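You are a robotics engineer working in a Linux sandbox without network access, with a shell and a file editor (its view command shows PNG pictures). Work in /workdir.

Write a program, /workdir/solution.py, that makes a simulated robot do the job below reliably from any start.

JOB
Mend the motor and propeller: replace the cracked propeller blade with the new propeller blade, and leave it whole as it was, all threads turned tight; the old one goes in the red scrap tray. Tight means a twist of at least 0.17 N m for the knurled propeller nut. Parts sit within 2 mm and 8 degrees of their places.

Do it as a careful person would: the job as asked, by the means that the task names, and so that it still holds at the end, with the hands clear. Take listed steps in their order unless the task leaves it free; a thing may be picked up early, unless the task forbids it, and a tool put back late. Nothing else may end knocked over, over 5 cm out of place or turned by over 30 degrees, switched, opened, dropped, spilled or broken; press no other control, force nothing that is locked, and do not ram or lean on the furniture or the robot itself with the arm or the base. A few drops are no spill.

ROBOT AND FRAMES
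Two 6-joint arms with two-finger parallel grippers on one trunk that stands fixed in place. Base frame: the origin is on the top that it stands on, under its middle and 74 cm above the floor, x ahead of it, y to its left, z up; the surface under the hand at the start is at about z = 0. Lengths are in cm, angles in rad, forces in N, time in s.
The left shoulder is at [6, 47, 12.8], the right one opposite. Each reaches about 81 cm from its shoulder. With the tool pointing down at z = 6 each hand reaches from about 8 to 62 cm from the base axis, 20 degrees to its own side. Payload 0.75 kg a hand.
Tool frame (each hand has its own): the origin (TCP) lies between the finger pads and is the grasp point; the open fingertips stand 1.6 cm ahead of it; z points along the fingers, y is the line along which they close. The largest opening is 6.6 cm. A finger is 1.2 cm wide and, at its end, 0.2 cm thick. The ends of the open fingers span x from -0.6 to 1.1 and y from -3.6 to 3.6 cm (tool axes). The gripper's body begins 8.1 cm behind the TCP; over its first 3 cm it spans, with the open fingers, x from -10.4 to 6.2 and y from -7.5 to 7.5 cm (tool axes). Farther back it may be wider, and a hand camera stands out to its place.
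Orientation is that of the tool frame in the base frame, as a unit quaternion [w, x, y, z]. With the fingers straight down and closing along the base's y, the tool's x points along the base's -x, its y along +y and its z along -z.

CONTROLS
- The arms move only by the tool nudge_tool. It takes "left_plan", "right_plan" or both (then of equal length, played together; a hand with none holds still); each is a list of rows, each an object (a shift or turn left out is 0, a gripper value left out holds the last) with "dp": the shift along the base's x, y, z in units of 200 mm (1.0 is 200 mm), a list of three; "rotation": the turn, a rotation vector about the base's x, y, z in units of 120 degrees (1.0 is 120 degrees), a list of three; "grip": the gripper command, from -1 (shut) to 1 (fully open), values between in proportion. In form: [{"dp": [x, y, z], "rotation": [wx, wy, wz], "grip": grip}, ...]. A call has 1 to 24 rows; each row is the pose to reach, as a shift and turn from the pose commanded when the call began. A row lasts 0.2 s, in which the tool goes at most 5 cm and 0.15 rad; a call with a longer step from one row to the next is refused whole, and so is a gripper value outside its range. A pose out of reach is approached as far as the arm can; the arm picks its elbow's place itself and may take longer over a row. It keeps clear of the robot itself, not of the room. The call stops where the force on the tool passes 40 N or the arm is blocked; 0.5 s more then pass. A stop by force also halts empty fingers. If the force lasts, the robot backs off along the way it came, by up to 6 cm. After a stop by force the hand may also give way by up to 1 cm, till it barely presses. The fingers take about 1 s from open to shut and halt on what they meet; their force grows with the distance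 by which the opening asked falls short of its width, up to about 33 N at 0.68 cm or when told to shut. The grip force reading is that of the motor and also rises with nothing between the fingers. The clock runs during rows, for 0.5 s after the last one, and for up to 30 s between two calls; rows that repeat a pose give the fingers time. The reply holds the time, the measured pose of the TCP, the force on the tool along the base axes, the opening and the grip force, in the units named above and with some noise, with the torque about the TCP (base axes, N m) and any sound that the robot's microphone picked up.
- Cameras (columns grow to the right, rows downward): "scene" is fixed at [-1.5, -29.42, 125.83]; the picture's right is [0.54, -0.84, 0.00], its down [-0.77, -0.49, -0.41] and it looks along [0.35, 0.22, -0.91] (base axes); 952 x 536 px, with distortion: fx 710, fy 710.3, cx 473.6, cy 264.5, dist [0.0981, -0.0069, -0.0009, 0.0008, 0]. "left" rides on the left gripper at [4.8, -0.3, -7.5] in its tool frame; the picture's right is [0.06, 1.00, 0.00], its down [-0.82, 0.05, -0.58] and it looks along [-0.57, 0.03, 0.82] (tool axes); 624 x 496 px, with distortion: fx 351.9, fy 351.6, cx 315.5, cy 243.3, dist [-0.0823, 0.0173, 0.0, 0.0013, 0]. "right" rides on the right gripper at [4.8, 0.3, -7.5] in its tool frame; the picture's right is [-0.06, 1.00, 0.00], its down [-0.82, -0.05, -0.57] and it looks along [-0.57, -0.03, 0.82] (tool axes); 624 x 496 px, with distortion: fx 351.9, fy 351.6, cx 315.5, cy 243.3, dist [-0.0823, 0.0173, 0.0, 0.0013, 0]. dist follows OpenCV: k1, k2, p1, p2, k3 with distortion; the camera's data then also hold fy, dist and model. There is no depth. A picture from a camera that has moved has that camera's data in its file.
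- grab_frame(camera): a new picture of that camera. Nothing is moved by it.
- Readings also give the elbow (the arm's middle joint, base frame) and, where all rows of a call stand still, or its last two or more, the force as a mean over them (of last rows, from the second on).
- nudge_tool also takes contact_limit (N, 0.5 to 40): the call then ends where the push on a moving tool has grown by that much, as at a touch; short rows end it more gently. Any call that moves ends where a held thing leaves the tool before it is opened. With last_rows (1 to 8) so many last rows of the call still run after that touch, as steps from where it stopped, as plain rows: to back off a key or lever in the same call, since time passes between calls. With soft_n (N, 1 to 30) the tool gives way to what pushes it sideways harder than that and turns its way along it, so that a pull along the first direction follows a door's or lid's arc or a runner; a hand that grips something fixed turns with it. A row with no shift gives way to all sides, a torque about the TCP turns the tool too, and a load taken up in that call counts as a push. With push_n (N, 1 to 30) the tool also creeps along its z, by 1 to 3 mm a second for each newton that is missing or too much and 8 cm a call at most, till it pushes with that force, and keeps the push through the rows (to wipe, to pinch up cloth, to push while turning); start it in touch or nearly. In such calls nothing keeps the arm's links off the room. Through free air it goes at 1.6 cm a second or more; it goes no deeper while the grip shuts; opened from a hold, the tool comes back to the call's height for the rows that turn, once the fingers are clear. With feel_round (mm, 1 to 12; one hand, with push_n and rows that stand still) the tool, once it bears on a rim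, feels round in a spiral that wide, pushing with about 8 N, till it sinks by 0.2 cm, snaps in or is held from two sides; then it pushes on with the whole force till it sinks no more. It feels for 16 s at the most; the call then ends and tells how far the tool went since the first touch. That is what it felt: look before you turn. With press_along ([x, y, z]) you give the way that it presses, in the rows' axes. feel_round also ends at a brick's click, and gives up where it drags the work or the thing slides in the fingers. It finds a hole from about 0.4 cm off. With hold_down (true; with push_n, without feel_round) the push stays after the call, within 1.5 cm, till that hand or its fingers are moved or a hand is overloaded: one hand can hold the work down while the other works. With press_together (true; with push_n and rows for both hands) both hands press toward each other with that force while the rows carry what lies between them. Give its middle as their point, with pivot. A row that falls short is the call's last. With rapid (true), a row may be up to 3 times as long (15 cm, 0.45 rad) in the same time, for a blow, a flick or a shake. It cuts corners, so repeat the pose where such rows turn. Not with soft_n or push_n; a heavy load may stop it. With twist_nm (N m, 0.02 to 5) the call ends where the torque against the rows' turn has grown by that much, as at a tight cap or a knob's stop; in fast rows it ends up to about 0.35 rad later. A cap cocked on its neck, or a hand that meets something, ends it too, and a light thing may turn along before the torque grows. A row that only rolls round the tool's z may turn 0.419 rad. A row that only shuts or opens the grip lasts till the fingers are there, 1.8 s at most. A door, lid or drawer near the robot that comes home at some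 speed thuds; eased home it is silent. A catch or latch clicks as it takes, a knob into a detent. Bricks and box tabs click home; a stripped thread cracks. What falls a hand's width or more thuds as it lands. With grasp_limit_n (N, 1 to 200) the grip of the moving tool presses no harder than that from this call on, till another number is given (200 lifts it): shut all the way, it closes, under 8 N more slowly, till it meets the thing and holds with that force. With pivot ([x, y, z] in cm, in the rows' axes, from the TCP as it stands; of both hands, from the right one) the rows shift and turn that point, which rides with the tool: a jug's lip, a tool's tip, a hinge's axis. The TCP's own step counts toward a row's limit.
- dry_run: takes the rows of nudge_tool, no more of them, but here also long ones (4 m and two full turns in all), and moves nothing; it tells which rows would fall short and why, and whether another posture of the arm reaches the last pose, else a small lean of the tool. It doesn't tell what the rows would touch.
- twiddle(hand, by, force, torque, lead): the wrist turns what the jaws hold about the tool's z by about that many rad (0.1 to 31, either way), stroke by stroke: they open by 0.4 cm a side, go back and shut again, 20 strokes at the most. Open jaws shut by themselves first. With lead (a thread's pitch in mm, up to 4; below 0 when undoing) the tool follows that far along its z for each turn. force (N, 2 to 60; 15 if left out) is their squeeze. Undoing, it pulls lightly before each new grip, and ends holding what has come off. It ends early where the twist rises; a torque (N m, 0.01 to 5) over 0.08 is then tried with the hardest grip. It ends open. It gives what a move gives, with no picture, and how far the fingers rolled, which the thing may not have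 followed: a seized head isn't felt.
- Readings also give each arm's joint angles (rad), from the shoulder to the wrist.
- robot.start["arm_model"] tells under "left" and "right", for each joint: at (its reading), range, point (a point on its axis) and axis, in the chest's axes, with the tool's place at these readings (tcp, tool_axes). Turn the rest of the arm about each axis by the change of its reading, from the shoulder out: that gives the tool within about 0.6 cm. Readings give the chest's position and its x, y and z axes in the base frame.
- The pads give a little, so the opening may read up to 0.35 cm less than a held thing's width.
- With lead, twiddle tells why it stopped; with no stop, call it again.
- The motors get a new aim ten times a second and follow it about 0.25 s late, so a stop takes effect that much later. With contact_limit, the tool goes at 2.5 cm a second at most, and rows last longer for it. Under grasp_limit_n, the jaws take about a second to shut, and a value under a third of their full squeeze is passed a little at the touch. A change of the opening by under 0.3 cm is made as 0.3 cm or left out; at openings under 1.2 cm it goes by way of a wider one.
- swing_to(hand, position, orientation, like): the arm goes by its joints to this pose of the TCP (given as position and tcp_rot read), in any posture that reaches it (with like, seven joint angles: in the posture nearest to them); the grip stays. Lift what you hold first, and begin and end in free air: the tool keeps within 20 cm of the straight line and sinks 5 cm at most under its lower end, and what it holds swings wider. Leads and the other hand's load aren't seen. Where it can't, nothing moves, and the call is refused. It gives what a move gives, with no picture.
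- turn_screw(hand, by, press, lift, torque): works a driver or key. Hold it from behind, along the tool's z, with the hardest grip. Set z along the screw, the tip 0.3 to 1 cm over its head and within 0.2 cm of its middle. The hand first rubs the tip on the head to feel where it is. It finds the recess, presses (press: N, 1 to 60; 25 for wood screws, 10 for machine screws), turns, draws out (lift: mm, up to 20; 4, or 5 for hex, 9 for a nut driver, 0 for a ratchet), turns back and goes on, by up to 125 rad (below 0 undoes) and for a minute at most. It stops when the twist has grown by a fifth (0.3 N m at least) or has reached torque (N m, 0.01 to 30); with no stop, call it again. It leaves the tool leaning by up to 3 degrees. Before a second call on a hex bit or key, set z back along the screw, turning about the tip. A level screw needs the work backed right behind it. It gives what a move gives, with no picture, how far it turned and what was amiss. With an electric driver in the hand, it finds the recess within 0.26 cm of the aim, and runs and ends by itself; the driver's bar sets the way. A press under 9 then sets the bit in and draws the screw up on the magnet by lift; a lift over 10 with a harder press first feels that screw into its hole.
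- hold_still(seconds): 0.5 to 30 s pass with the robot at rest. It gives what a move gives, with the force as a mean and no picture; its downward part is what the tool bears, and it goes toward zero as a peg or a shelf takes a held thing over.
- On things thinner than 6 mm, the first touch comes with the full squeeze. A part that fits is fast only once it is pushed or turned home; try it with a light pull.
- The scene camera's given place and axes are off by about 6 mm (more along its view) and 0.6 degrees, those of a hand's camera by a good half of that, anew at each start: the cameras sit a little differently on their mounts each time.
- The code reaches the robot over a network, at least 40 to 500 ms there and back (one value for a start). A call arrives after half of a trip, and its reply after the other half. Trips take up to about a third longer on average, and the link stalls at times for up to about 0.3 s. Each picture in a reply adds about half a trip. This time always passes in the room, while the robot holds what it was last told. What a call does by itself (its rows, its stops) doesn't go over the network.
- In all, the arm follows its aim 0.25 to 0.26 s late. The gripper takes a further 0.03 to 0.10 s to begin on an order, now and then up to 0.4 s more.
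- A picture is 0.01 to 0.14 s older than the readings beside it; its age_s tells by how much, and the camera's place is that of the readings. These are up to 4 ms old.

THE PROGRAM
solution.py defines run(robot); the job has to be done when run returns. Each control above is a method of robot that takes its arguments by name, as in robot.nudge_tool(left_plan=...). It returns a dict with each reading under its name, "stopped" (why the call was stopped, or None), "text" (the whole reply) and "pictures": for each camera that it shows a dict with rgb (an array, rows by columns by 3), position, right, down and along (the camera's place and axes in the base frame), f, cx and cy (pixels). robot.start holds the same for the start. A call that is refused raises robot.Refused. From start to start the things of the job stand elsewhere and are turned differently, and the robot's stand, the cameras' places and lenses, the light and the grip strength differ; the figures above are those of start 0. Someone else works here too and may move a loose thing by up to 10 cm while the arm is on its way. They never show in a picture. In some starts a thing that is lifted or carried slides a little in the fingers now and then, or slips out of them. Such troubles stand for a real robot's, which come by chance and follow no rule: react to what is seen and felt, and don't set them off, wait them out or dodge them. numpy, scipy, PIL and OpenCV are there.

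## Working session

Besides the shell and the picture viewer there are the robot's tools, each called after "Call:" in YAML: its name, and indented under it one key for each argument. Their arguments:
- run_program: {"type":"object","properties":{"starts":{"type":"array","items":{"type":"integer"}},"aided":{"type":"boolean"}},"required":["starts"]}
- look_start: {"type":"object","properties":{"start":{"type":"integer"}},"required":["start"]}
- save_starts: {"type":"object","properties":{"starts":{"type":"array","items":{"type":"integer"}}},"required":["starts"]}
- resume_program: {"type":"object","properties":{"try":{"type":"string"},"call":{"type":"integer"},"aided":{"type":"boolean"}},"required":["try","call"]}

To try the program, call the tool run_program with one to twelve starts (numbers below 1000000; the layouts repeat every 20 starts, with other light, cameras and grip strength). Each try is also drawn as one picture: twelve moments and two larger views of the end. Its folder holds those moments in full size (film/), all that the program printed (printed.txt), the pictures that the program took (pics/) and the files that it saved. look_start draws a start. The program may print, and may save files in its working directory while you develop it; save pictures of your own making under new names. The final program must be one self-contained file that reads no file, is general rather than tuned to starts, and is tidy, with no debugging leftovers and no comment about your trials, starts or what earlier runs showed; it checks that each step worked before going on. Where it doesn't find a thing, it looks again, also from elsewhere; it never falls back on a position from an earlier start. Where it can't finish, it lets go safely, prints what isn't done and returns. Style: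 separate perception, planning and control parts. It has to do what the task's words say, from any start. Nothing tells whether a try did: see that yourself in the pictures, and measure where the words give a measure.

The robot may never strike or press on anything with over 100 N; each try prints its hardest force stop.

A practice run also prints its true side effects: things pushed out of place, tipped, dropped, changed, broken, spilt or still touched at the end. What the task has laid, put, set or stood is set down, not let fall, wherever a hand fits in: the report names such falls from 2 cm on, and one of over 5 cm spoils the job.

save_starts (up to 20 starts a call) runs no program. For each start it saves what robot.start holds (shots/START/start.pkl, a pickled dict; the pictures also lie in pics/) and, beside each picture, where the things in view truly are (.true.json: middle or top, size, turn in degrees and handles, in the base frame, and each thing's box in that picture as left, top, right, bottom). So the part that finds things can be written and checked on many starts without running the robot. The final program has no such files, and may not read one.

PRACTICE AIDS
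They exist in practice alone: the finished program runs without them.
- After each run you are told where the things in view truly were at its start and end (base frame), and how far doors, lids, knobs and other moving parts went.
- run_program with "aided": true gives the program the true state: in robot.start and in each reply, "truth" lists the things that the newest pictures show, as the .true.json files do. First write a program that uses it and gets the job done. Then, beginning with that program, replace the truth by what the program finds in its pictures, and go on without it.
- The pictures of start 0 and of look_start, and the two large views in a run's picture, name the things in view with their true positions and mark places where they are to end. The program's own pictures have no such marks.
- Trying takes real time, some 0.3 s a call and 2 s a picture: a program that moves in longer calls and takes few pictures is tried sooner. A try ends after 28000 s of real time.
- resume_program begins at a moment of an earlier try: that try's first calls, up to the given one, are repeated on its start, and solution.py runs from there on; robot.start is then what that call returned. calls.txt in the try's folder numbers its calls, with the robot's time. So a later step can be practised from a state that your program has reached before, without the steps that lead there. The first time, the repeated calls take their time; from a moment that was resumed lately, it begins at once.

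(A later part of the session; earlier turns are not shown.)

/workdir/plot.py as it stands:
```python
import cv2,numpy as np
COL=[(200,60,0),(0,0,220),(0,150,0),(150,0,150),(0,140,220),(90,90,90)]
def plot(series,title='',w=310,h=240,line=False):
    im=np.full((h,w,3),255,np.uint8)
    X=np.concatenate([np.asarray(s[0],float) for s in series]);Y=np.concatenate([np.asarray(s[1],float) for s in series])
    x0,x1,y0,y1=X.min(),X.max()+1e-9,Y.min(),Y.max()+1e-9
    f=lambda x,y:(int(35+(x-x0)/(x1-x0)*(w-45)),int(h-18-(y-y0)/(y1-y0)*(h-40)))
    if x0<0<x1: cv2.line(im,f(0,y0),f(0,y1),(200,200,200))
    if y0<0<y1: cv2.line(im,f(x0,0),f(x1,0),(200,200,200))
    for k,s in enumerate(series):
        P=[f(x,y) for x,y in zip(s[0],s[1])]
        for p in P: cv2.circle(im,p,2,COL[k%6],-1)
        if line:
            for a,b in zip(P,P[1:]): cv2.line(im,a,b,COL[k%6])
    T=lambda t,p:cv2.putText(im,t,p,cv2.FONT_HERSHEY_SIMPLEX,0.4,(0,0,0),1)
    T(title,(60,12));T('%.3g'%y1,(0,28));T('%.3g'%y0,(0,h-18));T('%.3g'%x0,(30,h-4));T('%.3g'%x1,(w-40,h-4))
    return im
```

```bash
cd /workdir && ls src && wc src/* && tail -60 runs/074_start166/log.txt
```

```text
a_base.py
a_dims.py
b1_pic.py
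b2_rig.py
b3_things.py
b4_plan.py
c_arm.py
d_bench.py
e_job.py
f_run.py
  108   378  2930 src/a_base.py
   25   209  1411 src/a_dims.py
  253  1451 11649 src/b1_pic.py
  101   690  5475 src/b2_rig.py
  232  1520 11717 src/b3_things.py
  160  1191  9836 src/b4_plan.py
  328  1860 16180 src/c_arm.py
  148   765  7267 src/d_bench.py
  590  2678 27438 src/e_job.py
   11    39   390 src/f_run.py
 1956 10781 94293 total
[0] find the motor #0 t0 p0
   6 jump [ 0.72 -1.2   0.01] [1.   0.29 0.93]
[1] find the scrap tray #6 t2 p4
   7 see scrap tray 22 (array([ 12.25, -18.97,   1.2 ]), 90)
[2] bring the new blade within reach of the right hand #7 t2 p5
   10 see new blade 20 (array([ 8.53, 22.65,  2.08]), -91)
   14 see new blade 3 (array([ 8.61, 22.83,  2.08]), -90)
   17 see new blade 1 (array([ 8.61, 22.66,  2.07]), -90)
   21 ease False err [-0.13  0.19  0.79] push 4.55 pinch [ 8.47 22.52  1.14]
   21 floor [ 0.   -0.04 -0.09]
   26 grip l 1.01
   39 ease False err [-0.14  0.07  1.42] push 5.3 thing [-10.65   8.09   1.99]
   47 see new blade 3 (array([-12.03,   7.78,   2.08]), 45)
   49 see new blade 3 (array([-11.99,   7.7 ,   2.08]), 45)
   50 UNSETTLED [-0.12  0.12  0.29] [ 2.  10.3  1.9]
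   51 see new blade 1 (array([-11.98,   7.69,   2.08]), 45)
   53 ease False err [-0.09 -0.07  1.13] push 4.35 pinch [-11.83   7.87   1.49]
   53 floor [-0.07 -0.06  0.24]
   60 grip r 1.01
   66 UNSETTLED [0.1  0.27 0.2 ] [0.  1.  2.8]
   72 ease False err [-0.08 -0.12  1.62] push 9.67 thing [-17.08 -13.14   0.98]
   T  | or bell [0.  0.  8.8] y-90 t0 | blade [-17.4 -16.7   0.3] y-90 t5 | blade [ 3.1 -5.3  9.3] y-60 t1 | blade [3.1 5.3 9.3] y60 t1 | d blade [-6.1  0.   9.3] y-180 t1
[3] turn the cracked blade away from the left hand #74 t100 p13
   78 jump [ 0.47  0.11 -0.37] [0.96 0.43 0.96]
   78 blades -180.0
   80 blades [ 60. 180. 300.]
   93 ease True err [-0.04 -0.06 -0.05] push -0.33 pinch [-5.86 -0.11  8.46]
   101 blades [ 56. 176. 296.]
[4] hold the bell #101 t141 p17
   114 grip l 4.13
   115 bear 17 [ 2.8 -5.7 16.7]
[5] take off the spinner #115 t161 p21
   117 on motor spinner [-0.08 -0.1  10.95]
   120 grip r 4.9
  HEARD 121 pop
   124 jump [-0.47  0.44 -0.19] [0.52 0.95]
   131 ease False err [-0.13 -0.24  1.6 ] push 3.55 thing [ -9.21 -24.32   1.3 ]
[6] take off the nut #133 t186 p23
   137 jump [ 0.4  -0.23  0.37] [0.8  0.32]
   137 on motor nut [-0.11  0.   12.09]
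   143 grip r 2.38
   150 grip r 2.34
   158 grip r 2.34
   164 grip r 2.34
   171 grip r 2.34
   178 grip r 2.34
   184 grip r 2.34
   193 grip r 2.34
   208 ease False err [-0.15 -0.14  1.68] push 6.53 thing [ -7.49 -18.49   1.38]
[7] take off the washer #210 t302 p25
   217 on motor washer None
FAILED 7 217 Unfinished('the washer is not to be seen on the motor') drive:2043|attempt:1403|<lambda>:1383|take_off:1644|expect_on_motor:1638
```

```bash
cd /workdir && cat v.py && cat dv.py && cat mk.sh fin.sh && ls runs | tail -5
```

```text
exec(open('/workdir/dv.py').read())
import argparse
a=argparse.ArgumentParser();a.add_argument('run');a.add_argument('n',nargs='+');a.add_argument('-c',type=int,default=3);a.add_argument('-s',type=float,default=.7);a.add_argument('--crop');a.add_argument('-t',type=int)
a=a.parse_args()
ns=range(*map(int,a.n[0].split('-'))) if '-' in a.n[0] else list(map(int,a.n))
view(a.run,ns,a.t,a.c,a.s,[int(x) for x in a.crop.split(',')] if a.crop else None)
import sys,glob,pickle,json,os
os.chdir('/workdir')
for _f in sorted(glob.glob('src/[a-z]*.py')): exec(compile(open(_f).read(),_f,'exec'))
from mont import mont
from plot import plot
np.set_printoptions(suppress=True,linewidth=220,precision=2)
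def draw(pic,edges,cam=None,im=None,col=(0,255,0),k=1):
    im=cv2.resize(pic.rgb[...,::-1].astype(np.uint8),None,fx=k,fy=k,interpolation=cv2.INTER_CUBIC) if im is None else im
    eye,ax=cam or pic.camera
    for e in edges:
        for u in pic.pixels((e[0]-eye)@ax):
            if np.all(np.abs(u)<5000): cv2.circle(im,tuple(np.round(((u+0.5)*k-0.5)*16).astype(int)),12,col,-1,cv2.LINE_AA,4)
    return im
def old(path,side):
    pic,rep,mnt,dp,dR=pickle.load(open(path,'rb')); P=Picture(pic); g=given_mount(side)
    Rr=P.R@g[1].T; pr=P.p-Rr@g[0]; Rt=dR@Rr
    P.R=Rt@mnt[0]; P.p=pr+dp+Rt@mnt[1]-[33,-1.5,0]; return P
def free(P,outline=None,reaches=(25,12,6,3,3),s=(0.5,0.03)):
    p0,R0=P.p.copy(),P.R.copy()
    cam=lambda x:(p0+s[0]*x[:3],turn(s[1]*x[3:])@R0)
    x,C,a=fit_outline(P,outline or rig_outline,cam,6,reaches); P.p,P.R=cam(x); return x,C,a
def load(path):
    d=pickle.load(open(path,'rb')); P=object.__new__(Picture); P.__dict__.update(d); P.rgb=P.rgb.astype(np.float32); P.__dict__.setdefault('clear',np.ones(P.rgb.shape[:2],bool))
    if 'p' in d: P.camera=Pose(d['p'],d['R']); fingers(P)
    return P
def sheet(paths,cols=3,scale=1.0,crop=None,out='tmp/m.png'):
    ims=[]
    for f in paths:
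        im=load(f).rgb[...,::-1].astype(np.uint8)
        if crop: im=im[crop[1]:crop[3],crop[0]:crop[2]]
        im=cv2.resize(np.ascontiguousarray(im),None,fx=scale,fy=scale,interpolation=cv2.INTER_CUBIC if scale>1 else cv2.INTER_AREA)
        cv2.putText(im,os.path.basename(f)[:-4],(4,14),cv2.FONT_HERSHEY_SIMPLEX,0.5,(0,255,0),1); ims.append(im)
    mont(ims,out,cols)
def planimg(P,mid,half,k=100,gamma=0.7,grid=0.5):
    pts,_,_=P.plan_view(np.array(mid,float),half,1/k); im=P.colours(P.project(pts))[::-1,:,::-1]; im=np.ascontiguousarray((255*(im/255)**gamma).astype(np.uint8))
    n=im.shape[0]
    for g in np.arange(-20,20,grid):
        for h in np.arange(-20,20,grid):
            x=(g-mid[0]+half)*k;y=n-1-(h-mid[1]+half)*k
            if 0<=x<n and 0<=y<n: cv2.circle(im,(int(round(x)),int(round(y))),2 if g%1==0 and h%1==0 else 1,(0,0,255) if g==0 or h==0 else (0,255,0),-1)
    return im
def L(run,name): return load(glob.glob(f'runs/{run}*/{name}.pkl')[0])
def drawp(P,outline,pose,im=None,col=(0,255,0),k=2):
    cam=pose.inverse()@P.camera; return draw(P,outline(cam.p),cam,im,col,k)
def cropat(P,im,pt,h,k=2):
    u=((P.project(np.array(pt,float))+.5)*k).astype(int); im=np.pad(im,((h,h),(h,h),(0,0))); u=np.clip(u,0,np.array(im.shape[1::-1])-2*h); return np.ascontiguousarray(im[u[1]:u[1]+2*h,u[0]:u[0]+2*h])
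def ypr(R): return Rotation.from_matrix(R).as_euler('ZYX',degrees=True)
def fingers(P):
    T=Pose(*P.tool)
    for s in (1,-1):
        pts=np.vstack([FINGER,FINGER[1:3]+[0,0.2,0],[[-1.6,1.3,-2.9],[1.6,4.5,-2.5],[-1.5,6,-3]]])
        P.hide(T.p+(pts*[1,s,1]+[0,s*P.width/2,0])@T.R.T)
def looks(run,start=None):
    d=glob.glob(f'runs/{run}_start{"*" if start is None else start}')[0]; out={}
    with open(d+'/looks.pkl','rb') as f:
        while True:
            try: m=pickle.load(f)
            except EOFError: break
            m['dir']=d; out[m['n']]=m
    files=sorted([f for f in glob.glob(d+'/pics/*.png') if not os.path.basename(f).startswith('000')],key=lambda f:int(os.path.basename(f).split('_')[0]))
    for i,m in enumerate(out.values()): m['file']=files[m['k']-1] if 'k' in m else files[i+len(files)-len(out)]
    return out
def pic(m,hide=True):
    P=object.__new__(Picture); P.__dict__.update(m); P.camera=Pose(*m['camera'])
    P.rgb=cv2.imread(m['file'])[...,::-1].astype(np.float32); P.clear=np.ones(P.rgb.shape[:2],bool)
    if hide:
        for c in finger_bodies(m['width']): P.hide(Pose(*m['tool']).carry(c))
    return P
def view(run,ns,start=None,cols=3,scale=0.7,crop=None,fn=None):
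    A=looks(run,start); ims=[]
    for n in (ns if not isinstance(ns,range) else [n for n in A if n in ns]):
        P=pic(A[n]); im=P.rgb[...,::-1].astype(np.uint8) if fn is None else fn(P)
        if crop: im=im[crop[1]:crop[3],crop[0]:crop[2]]
        im=cv2.resize(np.ascontiguousarray(im),None,fx=scale,fy=scale,interpolation=cv2.INTER_CUBIC if scale>1 else cv2.INTER_AREA)
        cv2.putText(im,str(n),(4,14),cv2.FONT_HERSHEY_SIMPLEX,0.5,(0,255,0),1); ims.append(im)
    mont(ims,'tmp/m.png',cols)
#!/bin/bash
# mk.sh [run_dir checkpoint]
( cat src/[a-z]*.py dev/harness.py; if [ -n "$1" ]; then echo "STATE='$(base64 -w0 runs/$1*/cp_$2.pkl)'"; fi; cat body.py ) > solution.py && python3 -c "import solution"
#!/bin/bash
cat src/[a-z]*.py > solution.py && python3 -c "import solution" && wc solution.py
074_start171
074_start172
074_start173
074_start174
074_start175
```

```bash
cd /workdir && python3 v.py 074 100-218 -t 166 -c 3 -s 0.8 && cat src/b3_things.py
```

```text
# ---------------------------------------------------------------------------
# Perception: the things
# ---------------------------------------------------------------------------
def ring(inner, outer):
    return np.vstack([circle(radius, 0, 36)[:-1] for radius in np.linspace(inner, outer, 4)])


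class Disc:
    """A turned part; its origin is the middle of its foot.

    seat is the foot's height on the motor, profile its (radius, height) pairs, bite the fingertips' height on it.
    Of the fingers' openings, narrowest is the least of a good hold and gone that at which the part is lost.
    least is the poorest match of colours that counts as a find.
    """
    origin = 0.0
    middle = 0.0
    yaws = [0.0]
    leeway = (0.3, 0.3, 0.03, 0.2, 0.2, 0.01)

    def __init__(self, name, colour, seat, profile, bore, bite, width):
        self.name, self.colour, self.seat, self.profile = name, colour, seat, profile
        self.bore, self.bite, self.width = bore, bite, width
        self.radius, self.height = profile[0][0], profile[-1][1]
        self.narrowest, self.gone, self.opening = 0.88 * width - 0.03, 0.6 * width, min(width + 2.0, OPEN)
        self.least = 0.45 if self.radius > 2 else 0.55
        self.face = min(self.height, 2.0)
        self.marks = [(ring(bore + 0.12, self.radius - 0.15), colour), (ring(self.radius + 0.4, self.radius + 1.0), is_floor)]
        if bore:
            self.marks.append((ring(0, bore - 0.2), lambda tone: 1 - 0.7 * colour(tone)))
        self.body = np.vstack([circle(self.radius, self.height, 12), [[0, 0, self.height]]])

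    def outline(self, eye):
        spacing = 0.08 * self.radius
        edges = [silhouette(self.profile, eye, spacing)]
        if self.bore:
            edges.append(along(circle(self.bore, self.height), 0.1))
        return [(*edge, any_edge) for edge in edges]

    def is_at(self, picture, pose):
        return picture.share(pose.carry(ring(self.bore + 0.15, self.radius - 0.15) + self.face * UP), self.colour) > 0.5

    def grasp(self, pose, yaw, dip):
        return pinching(pose.p + self.bite * UP, tool_facing(yaw, dip))


class Knob(Disc):
    """A part that is held close to the tool's axis, so that a roll of the wrist turns it in place."""

    def grasp(self, pose, yaw, dip=90 * DEG, inset=0.1):
        """The axis runs along the pads' edge; inset is how far from it, toward their middle, the part is held."""
        return Pose(pose.p + (self.bite + PINCH[2]) * UP + inset * heading(yaw), tool_facing(yaw, dip))


class Blade:
    """A propeller blade; its origin is the upper end of the hole in its root, x points to the tip."""
    SHAPE = ((1.2, 0.55), (2.3, 0.73), (4.5, 1.09), (6.9, 1.0), (8.4, 0.9), (9.15, 0.78), (10.15, 0.3))
    TWIST = turn([22 * DEG, 0, 0])      # of the foil at its neck
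    origin = 0.87
    middle = 3.5
    height = 1.0
    narrowest, gone, width = 0.88, EMPTY, 1.03
    face = 0.5
    least = 0.4
    yaws = np.arange(0, 360, 4) * DEG
    leeway = (0.3, 0.3, 0.03, 0.2, 0.5, 3)
    opening = 2.8

    def __init__(self, name):
        self.name = name
        side = np.array([[x, -y, -0.36] for x, y in self.SHAPE])
        self.shape = np.vstack([side, side[::-1] * [1, -1, 1]])
        self.body = along(np.vstack([[-0.6, -0.55, 0], self.shape * [1, 1, 0], [-0.6, 0.55, 0]]), 1.0)[0]
        strip = lambda start, end, *sides: np.array([[x, y, 0] for x in np.linspace(start, end, 24) for y in sides])
        self.marks = [(strip(-0.3, 8.7, -0.3, 0.3), is_black), (strip(9.3, 9.9, -0.2, 0.2), is_yellow),
                      (np.vstack([strip(0, 10, -1.8, 1.8), strip(-1.5, -1.0, 0), strip(10.7, 11.2, 0)]), is_floor)]

    @staticmethod
    def root_outline(eye):
        return [(*along(oblong(1.75, 1.1, 0, 0.275), 0.1, 0.15), any_edge),
                (*along(oblong(0.42, 0.42, 0), 0.05, 0.1), any_edge)]

    def outline(self, eye):
        tip = self.shape[self.shape[:, 0] >= self.SHAPE[-3][0]]
        points, directions = along(self.shape, 0.25)
        foil = (points[:, 0] > 2) & (points[:, 0] < tip[0, 0] - 0.2)
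        return self.root_outline(eye) + [(points[foil], directions[foil], darker_edge),
                                         (*along(np.vstack([tip, tip[:1]]), 0.15, 0.1), edge_of(is_yellow))]

    def is_at(self, picture, pose):
        """Whether the yellow tip shows where it should for a blade that has play on its pin and droops."""
        tips = [(pose @ level(-1.2 * UP, yaw * DEG)).carry(self.marks[1][0]) for yaw in (-4, 0, 4)]
        return any(picture.share(tip, is_yellow) > 0.5 for tip in tips)

    @staticmethod
    def grasp(pose, out, below, dip, turned=0.0):
        return pinching(pose.p + out * heading(pose.yaw) - below * UP, tool_facing(pose.yaw + turned, dip))


class BladeEnd(Blade):
    """The outer half of a blade, which is near the floor even where the root has come to lie on something."""
    OUT = 6.3                           # how far its origin is from the blade's own
    ROOT = level([-OUT, 0, 0])
    middle = 1.0
    height = 2.5
    width = 1.8
    opening = 3.2

    def __init__(self):
        super().__init__('end of the blade')
        self.body = self.ROOT.carry(self.body)
        self.marks = [(self.ROOT.carry(points[points[:, 0] > 5]), colour) for points, colour in self.marks]

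    def outline(self, eye):
        return [(self.ROOT.carry(points[points[:, 0] > 5]), directions[points[:, 0] > 5], test)
                for points, directions, test in super().outline(eye)[-2:]]


class Tray:
    """The scrap tray; its origin is the middle of its foot, x runs along it."""
    name = 'scrap tray'
    LENGTH, WIDTH, FLOOR = 14.5, 8.5, 0.4
    origin = 0.0
    middle = 0.0
    face = 2.2
    least = 0.55
    yaws = np.arange(0, 180, 4) * DEG
    leeway = (0.5, 0.5, 0.03, 0.2, 0.2, 4)

    def __init__(self):
        rim = lambda extra: along(oblong(self.LENGTH + 2 * extra, self.WIDTH + 2 * extra, self.face), 0.5)[0]
        self.body = rim(0)
        self.marks = [(np.vstack([rim(-0.5), rim(-1.2)]), is_red), (rim(0.9), lambda tone: 1 - is_red(tone))]

    def outline(self, eye):
        points, directions = along(oblong(self.LENGTH, self.WIDTH, self.face), 0.3, 1.0)
        far = ((eye - points) * np.cross(directions, UP)).sum(1) < 0.5
        return [(points[far], directions[far], edge_of(is_red))]

    def is_at(self, picture, pose):
        return all(picture.share(pose.carry(points), colour) > 0.7 for points, colour in self.marks)


SPINNER = Knob('spinner', is_orange, 10.85, ((2.47, 0), (2.47, 0.8), (2.4, 1.6), (2.22, 2.4), (1.95, 3.1), (1.63, 3.7),
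                                             (1.26, 4.2), (0.88, 4.6), (0.55, 4.85), (0.05, 5.0)), 0, 0.5, 4.9)
NUT = Knob('nut', is_steel, 12.0, ((1.23, 0), (1.23, 1.1)), 0.455, 0.15, 2.35)
WASHER = Disc('washer', is_brass, 11.4, ((0.88, 0), (0.88, 0.6)), 0.45, 0.1, 1.6)
BACK_PLATE = Disc('back plate', is_white, 10.5, ((2.5, 0), (2.5, 0.4), (2.1, 0.9)), 0.42, 0.0, 4.88)
HUB_PLATE = Disc('hub plate', is_blue, 9.8, ((2.2, 0), (2.2, 0.7)), 0.44, 0.2, 4.28)
OLD_BLADE, NEW_BLADE, BLADE_END, TRAY = Blade('cracked blade'), Blade('new blade'), BladeEnd(), Tray()


def spot(picture, thing, middle, half, foot):
    """The pose within ±half of `middle` where the picture's colours match the thing best, and how well (0 to 1)."""
    size = max(np.linalg.norm(points[:, :2], axis=1).max() for points, _ in thing.marks)
    cell = np.clip(size / 14, 0.1, 0.25)
    reach = int(size / cell) + 1
    points, tone, shown = picture.plan_view(at_height(middle, foot + thing.face), half + reach * cell, cell)
    shown = (shown & (points[..., 0] < BOARD[1] + 2.5)).astype(np.float32)
    layers = [(colour(tone) * shown).astype(np.float32) for _, colour in thing.marks]
    best = 0, None
    for yaw in thing.yaws:
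        score = 1
        for (marks, _), layer in zip(thing.marks, layers):
            columns, rows = np.round((marks @ yawed(yaw).T)[:, :2] / cell).astype(int).T + reach
            kernel = np.zeros((2 * reach + 1,) * 2, np.float32)
            np.add.at(kernel, (rows, columns), 1 / len(marks))
            mean = lambda values: cv2.filter2D(values, -1, kernel)[reach:-reach, reach:-reach]
            seen = mean(shown)
            score = score * mean(layer) / np.maximum(seen, 0.6) * (0.9 + 0.1 * seen)
        if score.max() > best[0]:
            place = points[reach:-reach, reach:-reach].reshape(-1, 3)[score.argmax()]
            best = score.max(), level(at_height(place, foot + thing.origin), yaw)
    return best


def locate(picture, outline, pose, span, yaw_span=0.0):
    """The level shift and turn of `pose`, within ±span and ±yaw_span, at which the picture shows the outline best."""
    edges = outline(pose.inverse().carry(picture.camera.p))
    pixel = np.linalg.norm(picture.camera.p - pose.p) / picture.focal[0]
    size = max(np.abs(points[:, :2]).max() for points, _, _ in edges)
    grid = lambda span, step: np.linspace(-span, span, 2 * int(np.ceil(span / step)) + 1)
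    shifts = np.stack(np.meshgrid(grid(span, 1.5 * pixel), grid(span, 1.5 * pixel), [0.0]), -1).reshape(-1, 3)
    best = -1, pose
    for yaw in grid(yaw_span, 2 * pixel / size):
        R, score = yawed(yaw) @ pose.R, 0
        for points, directions, test in edges:
            points = pose.p + points @ R.T
            normals = unit(picture.project(points + 1e-3 * directions @ R.T) - picture.project(points))[:, ::-1] * [-1, 1]
            pixels = picture.project(points + shifts[:, None])
            inner, outer = (picture.tone(picture.colours(pixels + k * normals)) for k in (-1.5, 1.5))
            liking = test(inner, outer) * (1 + ramp(np.linalg.norm(inner - outer, axis=0), 0, 1))
            score = score + (liking * picture.shows(pixels)).sum(1) / np.sqrt(len(points))
        if score.max() > best[0]:
            best = score.max(), Pose(pose.p + shifts[score.argmax()], R)
    return best[1]


def fit_pose(picture, outline, pose, leeway, reaches=(4, 3, 2)):
    """A thing's pose from its outline, starting from `pose`; leeway is in cm and degrees, in the thing's axes."""
    leeway = np.array(leeway) * np.repeat([1, DEG], 3)
    moved = lambda x: pose @ Pose(leeway[:3] * x[:3], turn(leeway[3:] * x[3:]))
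    x, _, agreeing = fit_outline(picture, outline, lambda x: moved(x).inverse() @ picture.camera, 6, reaches)
    return moved(x), agreeing


def find_lying(picture, thing, guess, half, floor_under):
    """The pose of a lying thing within ±half of `guess`, or None; floor_under(thing, pose) is the height it lies at."""
    floor = floor_under(thing, guess)
    score, pose = spot(picture, thing, guess.p, half, floor)
    if pose is not None and floor_under(thing, pose) != floor:
        score, pose = spot(picture, thing, pose.p, 3, floor_under(thing, pose))
    if score < thing.least:
        return None
    pose = locate(picture, thing.outline, pose, 0.4, 3 * DEG * (len(thing.yaws) > 1))
    pose = fit_pose(picture, thing.outline, pose, thing.leeway)[0]
    return level(pose.p, pose.yaw)


def hub_outline(eye):
    """Rim, slot walls and pins; the origin lies on the axis at the hub's top, x runs along a slot."""
    rim = circle(2.15, -0.03, 180)
    edges = [along(rim[10:51], 0.15), along(rim[130:171], 0.15)]
    edges += [along([[0.37, 0.64, 0], [2.1, 0.64, 0]], 0.1, 0.15), along([[2.1, -0.64, 0], [0.37, -0.64, 0]], 0.1, 0.15)]
    pins = [along(circle(0.135, 0) + PIN * heading(k * 120 * DEG), 0.04) for k in range(3)]
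    return [(*edge, any_edge) for edge in edges] + [(*edge, lighter_edge) for edge in pins]


def shaft_outline(eye):
    """The shaft's flat end; the origin is its middle."""
    return [(*along(circle(0.305, 0), 0.05), any_edge)]
```

View /workdir/tmp/m.png

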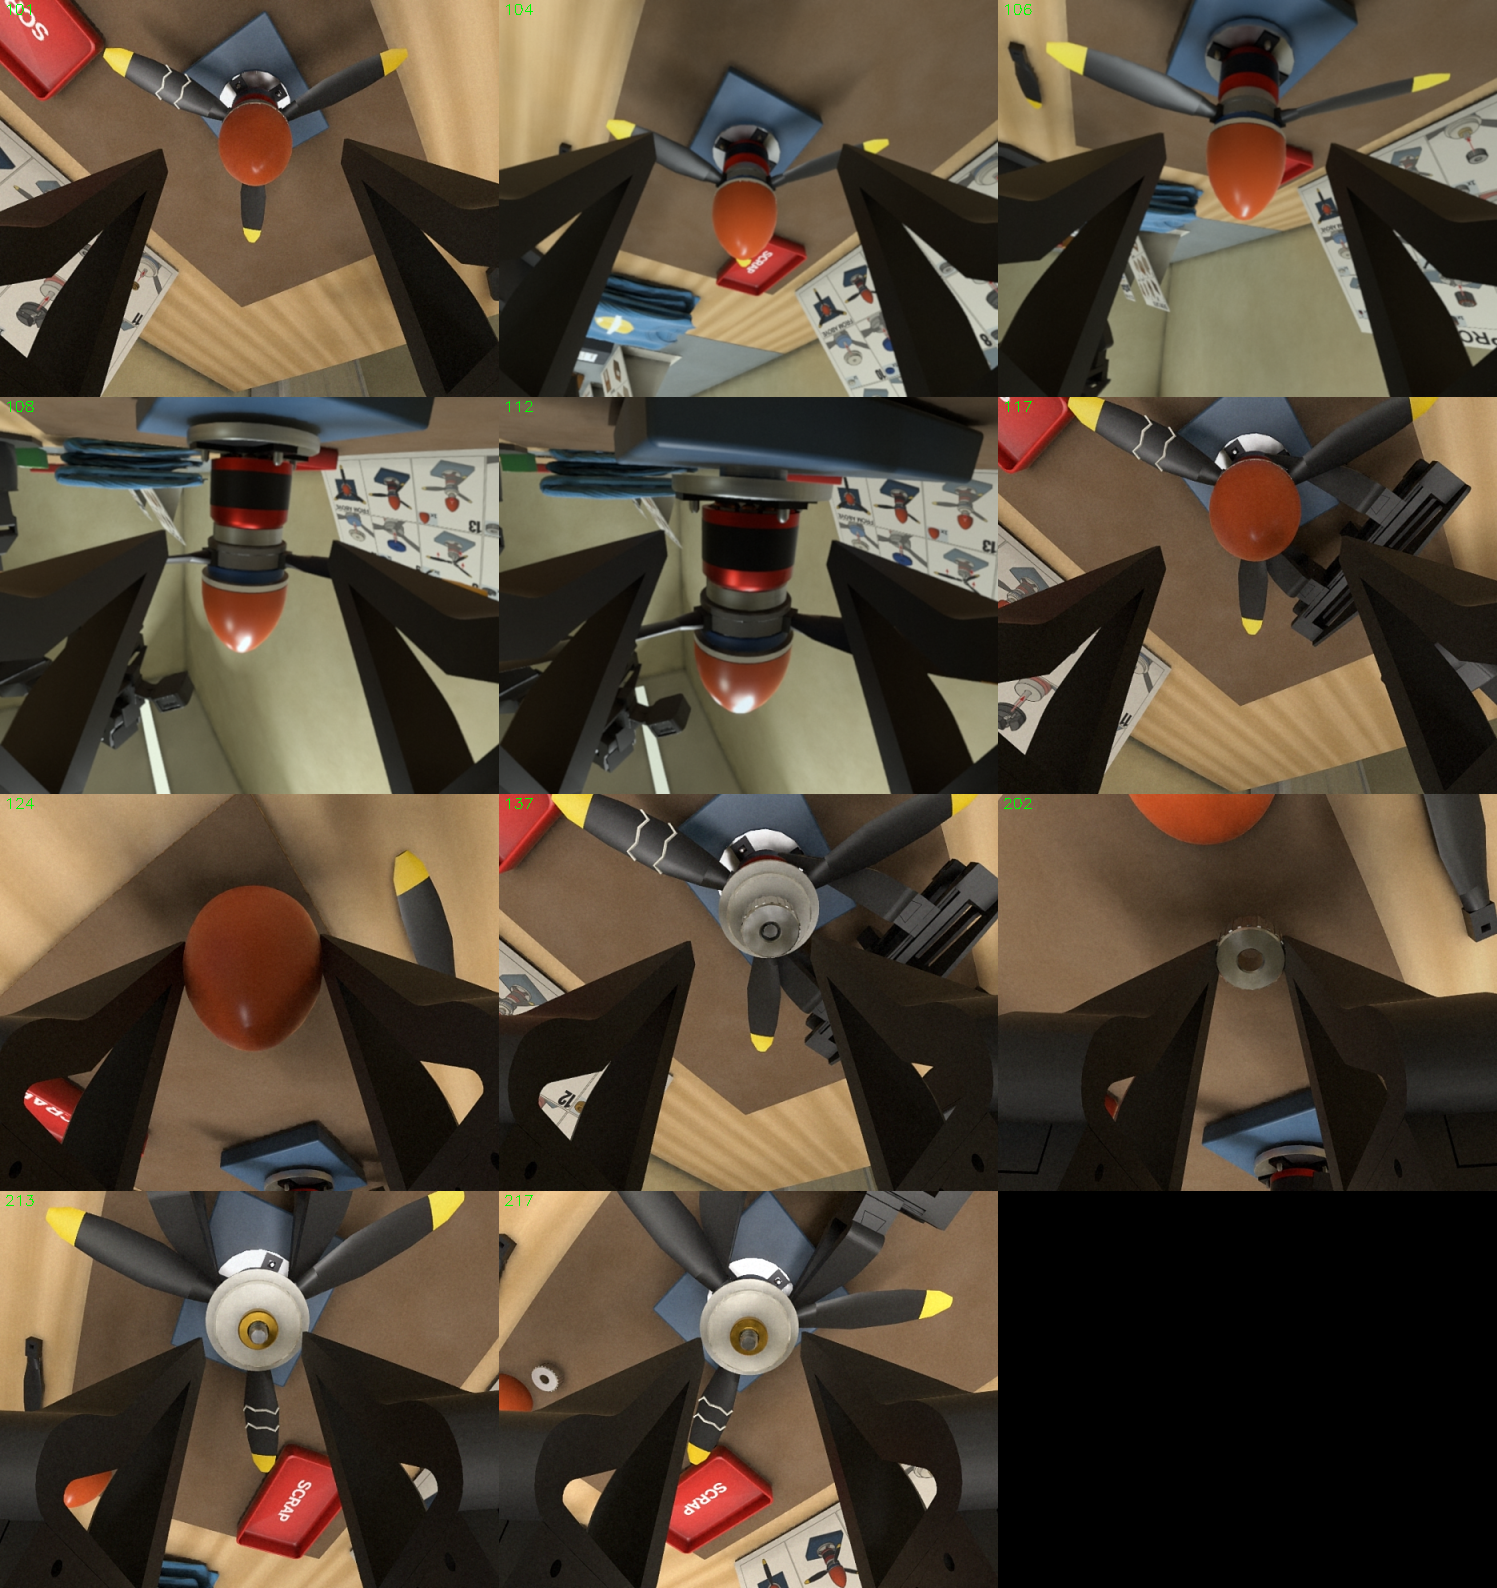

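```bash
cd /workdir && sed -n 1,300p src/e_job.py
```

```text
# ---------------------------------------------------------------------------
# The job
# ---------------------------------------------------------------------------
class Job(Bench):
    """The steps of the repair; each can be begun again after a mishap."""
    WORK_YAW = 60 * DEG                 # the right hand's yaw at the middle of its wrist's range
    ROOT_GRASPS = [(out, 0.52, dip * DEG, turned) for turned in (0, np.pi) for out in (0.33, 0.75)
                   for dip in (92, 84, 100, 76, 108, 68, 116, 60, 124)]
    FITTING_GRASP = (0.6, 0.42, 103 * DEG)

    def __init__(self, robot):
        super().__init__(robot)
        self.shaft = SHAFT_TOP * UP     # the middle of the shaft's end
        self.hub = None                 # the hub's pose, once it lies bare
        self.first_slot = None          # the cracked blade's bearing at the beginning
        self.nut_turn = THREAD_TURN     # how far the nut is screwed on
        self.nut_higher = 0.0           # how much higher it was last seen than that makes it
        self.pressing = None            # the force with which the left hand bears down, while it is at the motor

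    def steps(self):
        return [('find the motor', self.get_bearings),
                ('find the scrap tray', self.find_tray),
                ('bring the new blade within reach of the right hand', self.bring_blade),
                ('turn the cracked blade away from the left hand', self.present_blade),
                ('hold the bell', self.hold_bell),
                ('take off the spinner', lambda: self.take_off(SPINNER)),
                ('take off the nut', self.unscrew),
                ('take off the washer', lambda: self.take_off(WASHER)),
                ('take off the back plate', lambda: self.take_off(BACK_PLATE)),
                ('take off the hub plate', lambda: self.take_off(HUB_PLATE)),
                ('hold the hub down', self.hold_hub),
                ('scrap the cracked blade', self.scrap_blade),
                ('fit the new blade', self.fit_blade),
                ('let go of the hub', self.let_go),
                ('put on the hub plate', lambda: self.put_on(HUB_PLATE)),
                ('put on the back plate', lambda: self.put_on(BACK_PLATE)),
                ('put on the washer', lambda: self.put_on(WASHER)),
                ('hold the bell again', self.hold_bell),
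                ('screw the nut tight', self.screw_on),
                ('let go of the bell', self.let_go),
                ('turn the propeller back', self.turn_back),
                ('put on the spinner', self.press_spinner),
                ('take the hands away', lambda: self.withdraw(self.right))]

    def attempt(self, step, tries=4):
        for _ in range(tries):
            try:
                return step()
            except Mishap as mishap:
                print(f'Trying again: {mishap}.')
                self.attempt(self.recover, tries - 1)
        raise Unfinished('it keeps going wrong')

    def recover(self):
        """Frees the hands after a mishap, and looks for what one of them has lost."""
        if self.pressing is not None:
            self.press(self.pressing)
        for hand in (self.left, self.right):
            if hand.carries:
                self.put_aside(hand)
            elif hand.thing:
                thing, place = hand.thing, hand.carried.carry([hand.thing.middle, 0, 0])
                hand.grip(thing.opening)
                hand.rise(4, width=OPEN)
                if not self.fell_into_place(hand, thing, place):
                    self.retrieve(hand, thing, place)

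    def fell_into_place(self, hand, thing, place):
        """Whether a part that was lost over the motor has come to rest on its pin or on the shaft."""
        if isinstance(thing, Blade):
            return self.layout.gap and thing.is_at(hand.look(), self.on_pin(0))
        if np.linalg.norm(place[:2]) > 3 or self.find_on_motor(thing, self.nut_foot if thing is NUT else thing.seat) is None:
            return False
        self.layout.motor_top = max(self.layout.motor_top, thing.seat + thing.height)
        return True

    def retrieve(self, hand, thing, place):
        """Looks for a lost thing; a blade whose root cannot be got at is drawn out into the open."""
        for _ in range(2):
            self.search(hand, thing, place)
            if not isinstance(thing, Blade) or self.layout.lies_free(hand, thing):
                return
            self.layout.places.pop(thing, None)
            if not self.search(hand, BLADE_END, place, views=6):
                break
            with suppress(NoRoom):
                self.drag_free(hand)
            place = self.layout.places.pop(BLADE_END).p
        self.search(hand, thing, place)

    def put_aside(self, hand):
        if hand.thing is OLD_BLADE:
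            return self.lay_in_tray()
        if hand is self.right and hand.thing is NEW_BLADE:
            return self.set_down(hand, self.layout.store(hand, self.FITTING_GRASP))
        turned = self.facing(hand.thing)[0] - bearing(-hand.pose.R[:, 0]) if isinstance(hand.thing, Disc) else 0
        return self.set_down(hand, self.layout.parking(hand, hand.carried.yaw + turned))

    def give_up(self):
        """Sets down what the hands hold and takes them away."""
        for hand in (self.right, self.left):
            try:
                if hand is self.left and self.pressing is not None:
                    self.let_go()
                elif hand.thing:
                    self.put_aside(hand)
                else:
                    hand.grip(min(hand.width + 1.5, OPEN))
                self.withdraw(hand)
            except (Unfinished, Mishap, hand.robot.Refused) as trouble:
                print(f'The {hand.side} hand stays where it is: {trouble}.')

    # -- getting ready --------------------------------------------------------
    def find_tray(self):
        if self.see(self.right, TRAY, level([5, -10, 0]), 22) is None:
            self.withdraw(self.left)
            self.find(self.right, TRAY, np.array([8.0, -12, 0]))

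    def bring_blade(self):
        """The new blade goes from the left hand to the right one, which lays it ready on its own side."""
        if NEW_BLADE not in self.layout.places:
            self.withdraw(self.right)
            self.find(self.left, NEW_BLADE, np.array([4.0, 18, 0]))
        for _ in range(3):
            if self.lift_blade() is self.right:
                return self.put_aside(self.right)
            self.set_down(self.left, self.layout.hand_over(self.left, self.ROOT_GRASPS[0]))
        raise Unfinished('the right hand cannot get to the new blade')

    def lift_blade(self):
        """Lifts the new blade, with the right hand if that hardly has to lean for it; returns the hand that has it."""
        for hand, grasps in ((self.right, self.ROOT_GRASPS[:3]), (self.left, self.ROOT_GRASPS), (self.right, self.ROOT_GRASPS)):
            self.withdraw(hand.other)
            with suppress(NoRoom):
                self.pick(hand, NEW_BLADE, grasps)
                return hand
        raise Unfinished('neither hand can get to the new blade')

    def look_down(self, find, outline):
        """What `find` makes of the whole propeller from above."""
        for yaw in self.WORK_YAW + np.array([0, -15, 15, -120]) * DEG:
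            self.travel(self.right, pinching(20.5 * UP - 3 * heading(yaw), tool_facing(yaw)), width=OPEN)
            found = find(self.right.look(outline, (25, 12, 6, 3, 3)))
            if found is not None:
                return found
        raise Unfinished('the blades cannot be made out')

    def present_blade(self):
        wanted = bearing(-self.left.shoulder)
        self.first_slot = self.layout.slot = self.look_down(find_cracked, fresh_rig_outline)
        self.turn_rotor(wanted, 10 * DEG, fresh_rig_outline)

    def turn_back(self):
        self.turn_rotor(self.first_slot, 5 * DEG, rig_outline)

    def turn_rotor(self, slot, tolerance, outline):
        """Turns the propeller till the blade in question has this bearing."""
        for allowed in (1, 1, 2, 3, 3):
            blades = self.look_down(find_blades, outline)
            self.layout.slot = wrapped(min(blades, key=lambda blade: abs(wrapped(blade - self.layout.slot))))
            angle = wrapped(slot - self.layout.slot)
            if abs(angle) < allowed * tolerance:
                return
            self.lead_round(angle)
        raise Unfinished('the propeller does not turn')

    def lead_round(self, angle):
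        """Leads the propeller round with one blade loosely between the fingers, unless they meet it on their way down."""
        hand = self.right
        first = min(self.layout.blades, key=lambda blade: abs(wrapped(blade + angle / 2 - bearing(hand.shoulder))))
        astride = lambda turned, up: pinching(5.8 * heading(first + turned) + (HUB_TOP + up) * UP,
                                              tool_facing(first + turned + np.pi))
        self.travel(hand, astride(0, 2.5), width=4.4)
        hand.look()
        hand.settle(astride(0, 0.6), across=0.15, upright=0.3)
        hand.ease(astride(0, -1.3).p, 0.3, 4.5)
        if hand.pinch[2] < HUB_TOP - 1.1:
            hand.grip(3.0)
            slack = np.sign(angle) * 9 * DEG    # of the blade between the fingers and in its slot
            hand.trace([astride(turned, -1.5) for turned in np.linspace(0, angle + slack, int(abs(angle) / 0.05) + 4)])
            hand.grip(4.4)
            self.layout.slot += angle
        hand.rise(4)

    # -- the left hand's holds ------------------------------------------------
    def by_bell(self, out, z, dip):
        """A pose of the left hand that points at the motor through the nearest gap between the blades."""
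        straight = bearing(self.left.shoulder)
        gaps = wrapped(self.layout.slot + np.array([60, 180, 300]) * DEG - straight)
        side = straight + np.clip(min(gaps, key=abs), -12 * DEG, 12 * DEG)
        return Pose(out * heading(side) + z * UP, tool_facing(side - np.pi, dip * DEG))

    def by_shaft(self, out, z):
        """A pose of the left hand, nearly level, with the lower corners of its fingertips at this place."""
        place, R = self.by_bell(out, z, 15)
        return Pose(place - R @ CORNER, R)

    def press(self, force):
        self.pressing = force
        self.left.bear_down(force)

    def hold_bell(self):
        hand = self.left
        self.let_go()
        self.withdraw(self.right)
        hand.swing(self.by_bell(10, 20, 80))
        hand.look(reaches=(25, 12, 6, 3, 3))
        hand.swing(self.by_bell(8, 16, 55), width=5.8)
        hand.look(bell_outline, (20, 12, 6, 3, 3))
        hand.swing(self.by_bell(7.5, 8.3, 14))
        self.pressing = 0
        for _ in range(3):
            hand.look(bell_outline)
            hand.settle(self.by_bell(4.2, 6.35, 12), across=0.2, upright=0.2)
            hand.look(bell_outline)
            hand.settle(self.by_bell(1.15, 6.3, 12), across=0.1, upright=0.15)
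            hand.grip(0)
            if abs(hand.width - BELL_WIDTH) < 0.25:
                return self.press(17)
            hand.grip(5.8)
            hand.move(self.by_bell(5.8, 6.55, 12), step=1.5)
        raise Unfinished('the left hand gets no hold on the bell')

    def hold_hub(self):
        """The left hand goes from the bell to the shaft, and grips it right above the hub and the sound blades' roots."""
        hand = self.left
        hand.bear_down(0)
        hand.grip(5.8)
        hand.move(self.by_bell(5.8, 6.35, 12), step=1.5)
        hand.grip(2.0)
        hand.settle(self.by_shaft(4.2, 10.9), across=0.3, upright=0.3)
        hand.look(bell_outline)
        hand.settle(self.by_shaft(1.5, 10.9), across=0.2, upright=0.2)
        hand.look(bell_outline)
        hand.settle(self.by_shaft(-0.08, 10.8), across=0.12, upright=0.2)
        hand.grip(1.3)
        hand.settle(self.by_shaft(-0.08, 10.15), across=0.15, upright=0.15, step=0.3, tries=3)
        hand.bear_down(8)
        hand.grip(0)
        if abs(hand.width - SHAFT_WIDTH) > 0.25:
            raise Unfinished('the left hand gets no hold on the shaft')
        self.press(12)

    def let_go(self):
        """The left hand, if it is at the motor, leaves it the way it came."""
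        hand = self.left
        if self.pressing is None:
            return
        self.withdraw(self.right)
        hand.bear_down(0)
        hand.grip(min(hand.width + 1.5, OPEN))
        self.pressing = None
        if hand.pose.p[2] > HUB_TOP:
            hand.rise(0.8, step=0.3)
        z = hand.pose.p[2]
        for out in (4, 8, 12):
            hand.move(self.by_bell(out, z + 0.1 * out, 14), step=1.5, learn=False)
        hand.swing(self.by_bell(12, 17, 55))
        hand.swing(self.by_bell(14, 20, 80))
        self.withdraw(hand)

    # -- taking apart ---------------------------------------------------------
    def facing(self, part):
        """The hand's yaw and dip for a part: upright for those that are turned or pressed."""
        return (self.WORK_YAW, 90 * DEG) if isinstance(part, Knob) else (self.layout.slot, 100 * DEG)

    def find_on_motor(self, part, foot):
        """Looks from above for a part on the shaft, with its foot at about this height; returns its pose or None."""
        hand, (yaw, dip) = self.right, self.facing(part)
        expected = level(at_height(self.shaft, foot))
        for turned in (0, 25 * DEG):
            above = level(at_height(self.shaft, self.layout.motor_top + 1.2))
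            self.travel(hand, part.grasp(above, yaw + turned, dip), width=part.opening)
            picture = hand.look()
            if part.is_at(picture, expected):
                pose = locate(picture, part.outline, expected, 0.2)
                return level(fit_pose(picture, part.outline, pose, (0.15, 0.15, 0.1, 0.5, 0.5, 0.01))[0].p)
        return None

    def expect_on_motor(self, part, foot):
        pose = self.find_on_motor(part, foot)
        if pose is None:
            raise Unfinished(f'the {part.name} is not to be seen on the motor')
        return pose

    def take_off(self, part):
        if part in self.layout.places:
            return
        hand, pose = self.right, self.expect_on_motor(part, part.seat)
        hand.settle(part.grasp(pose, *self.facing(part)))
        self.clasp(part)
        self.park(part, hand.pose.inverse() @ pose)

    def clasp(self, part):
        """Shuts the right hand on a part on the shaft."""
        hand = self.right
        hand.grip(0)
        if not holds(hand, part):
            hand.grip(part.opening)
            hand.rise(part.height + 2.0)
```

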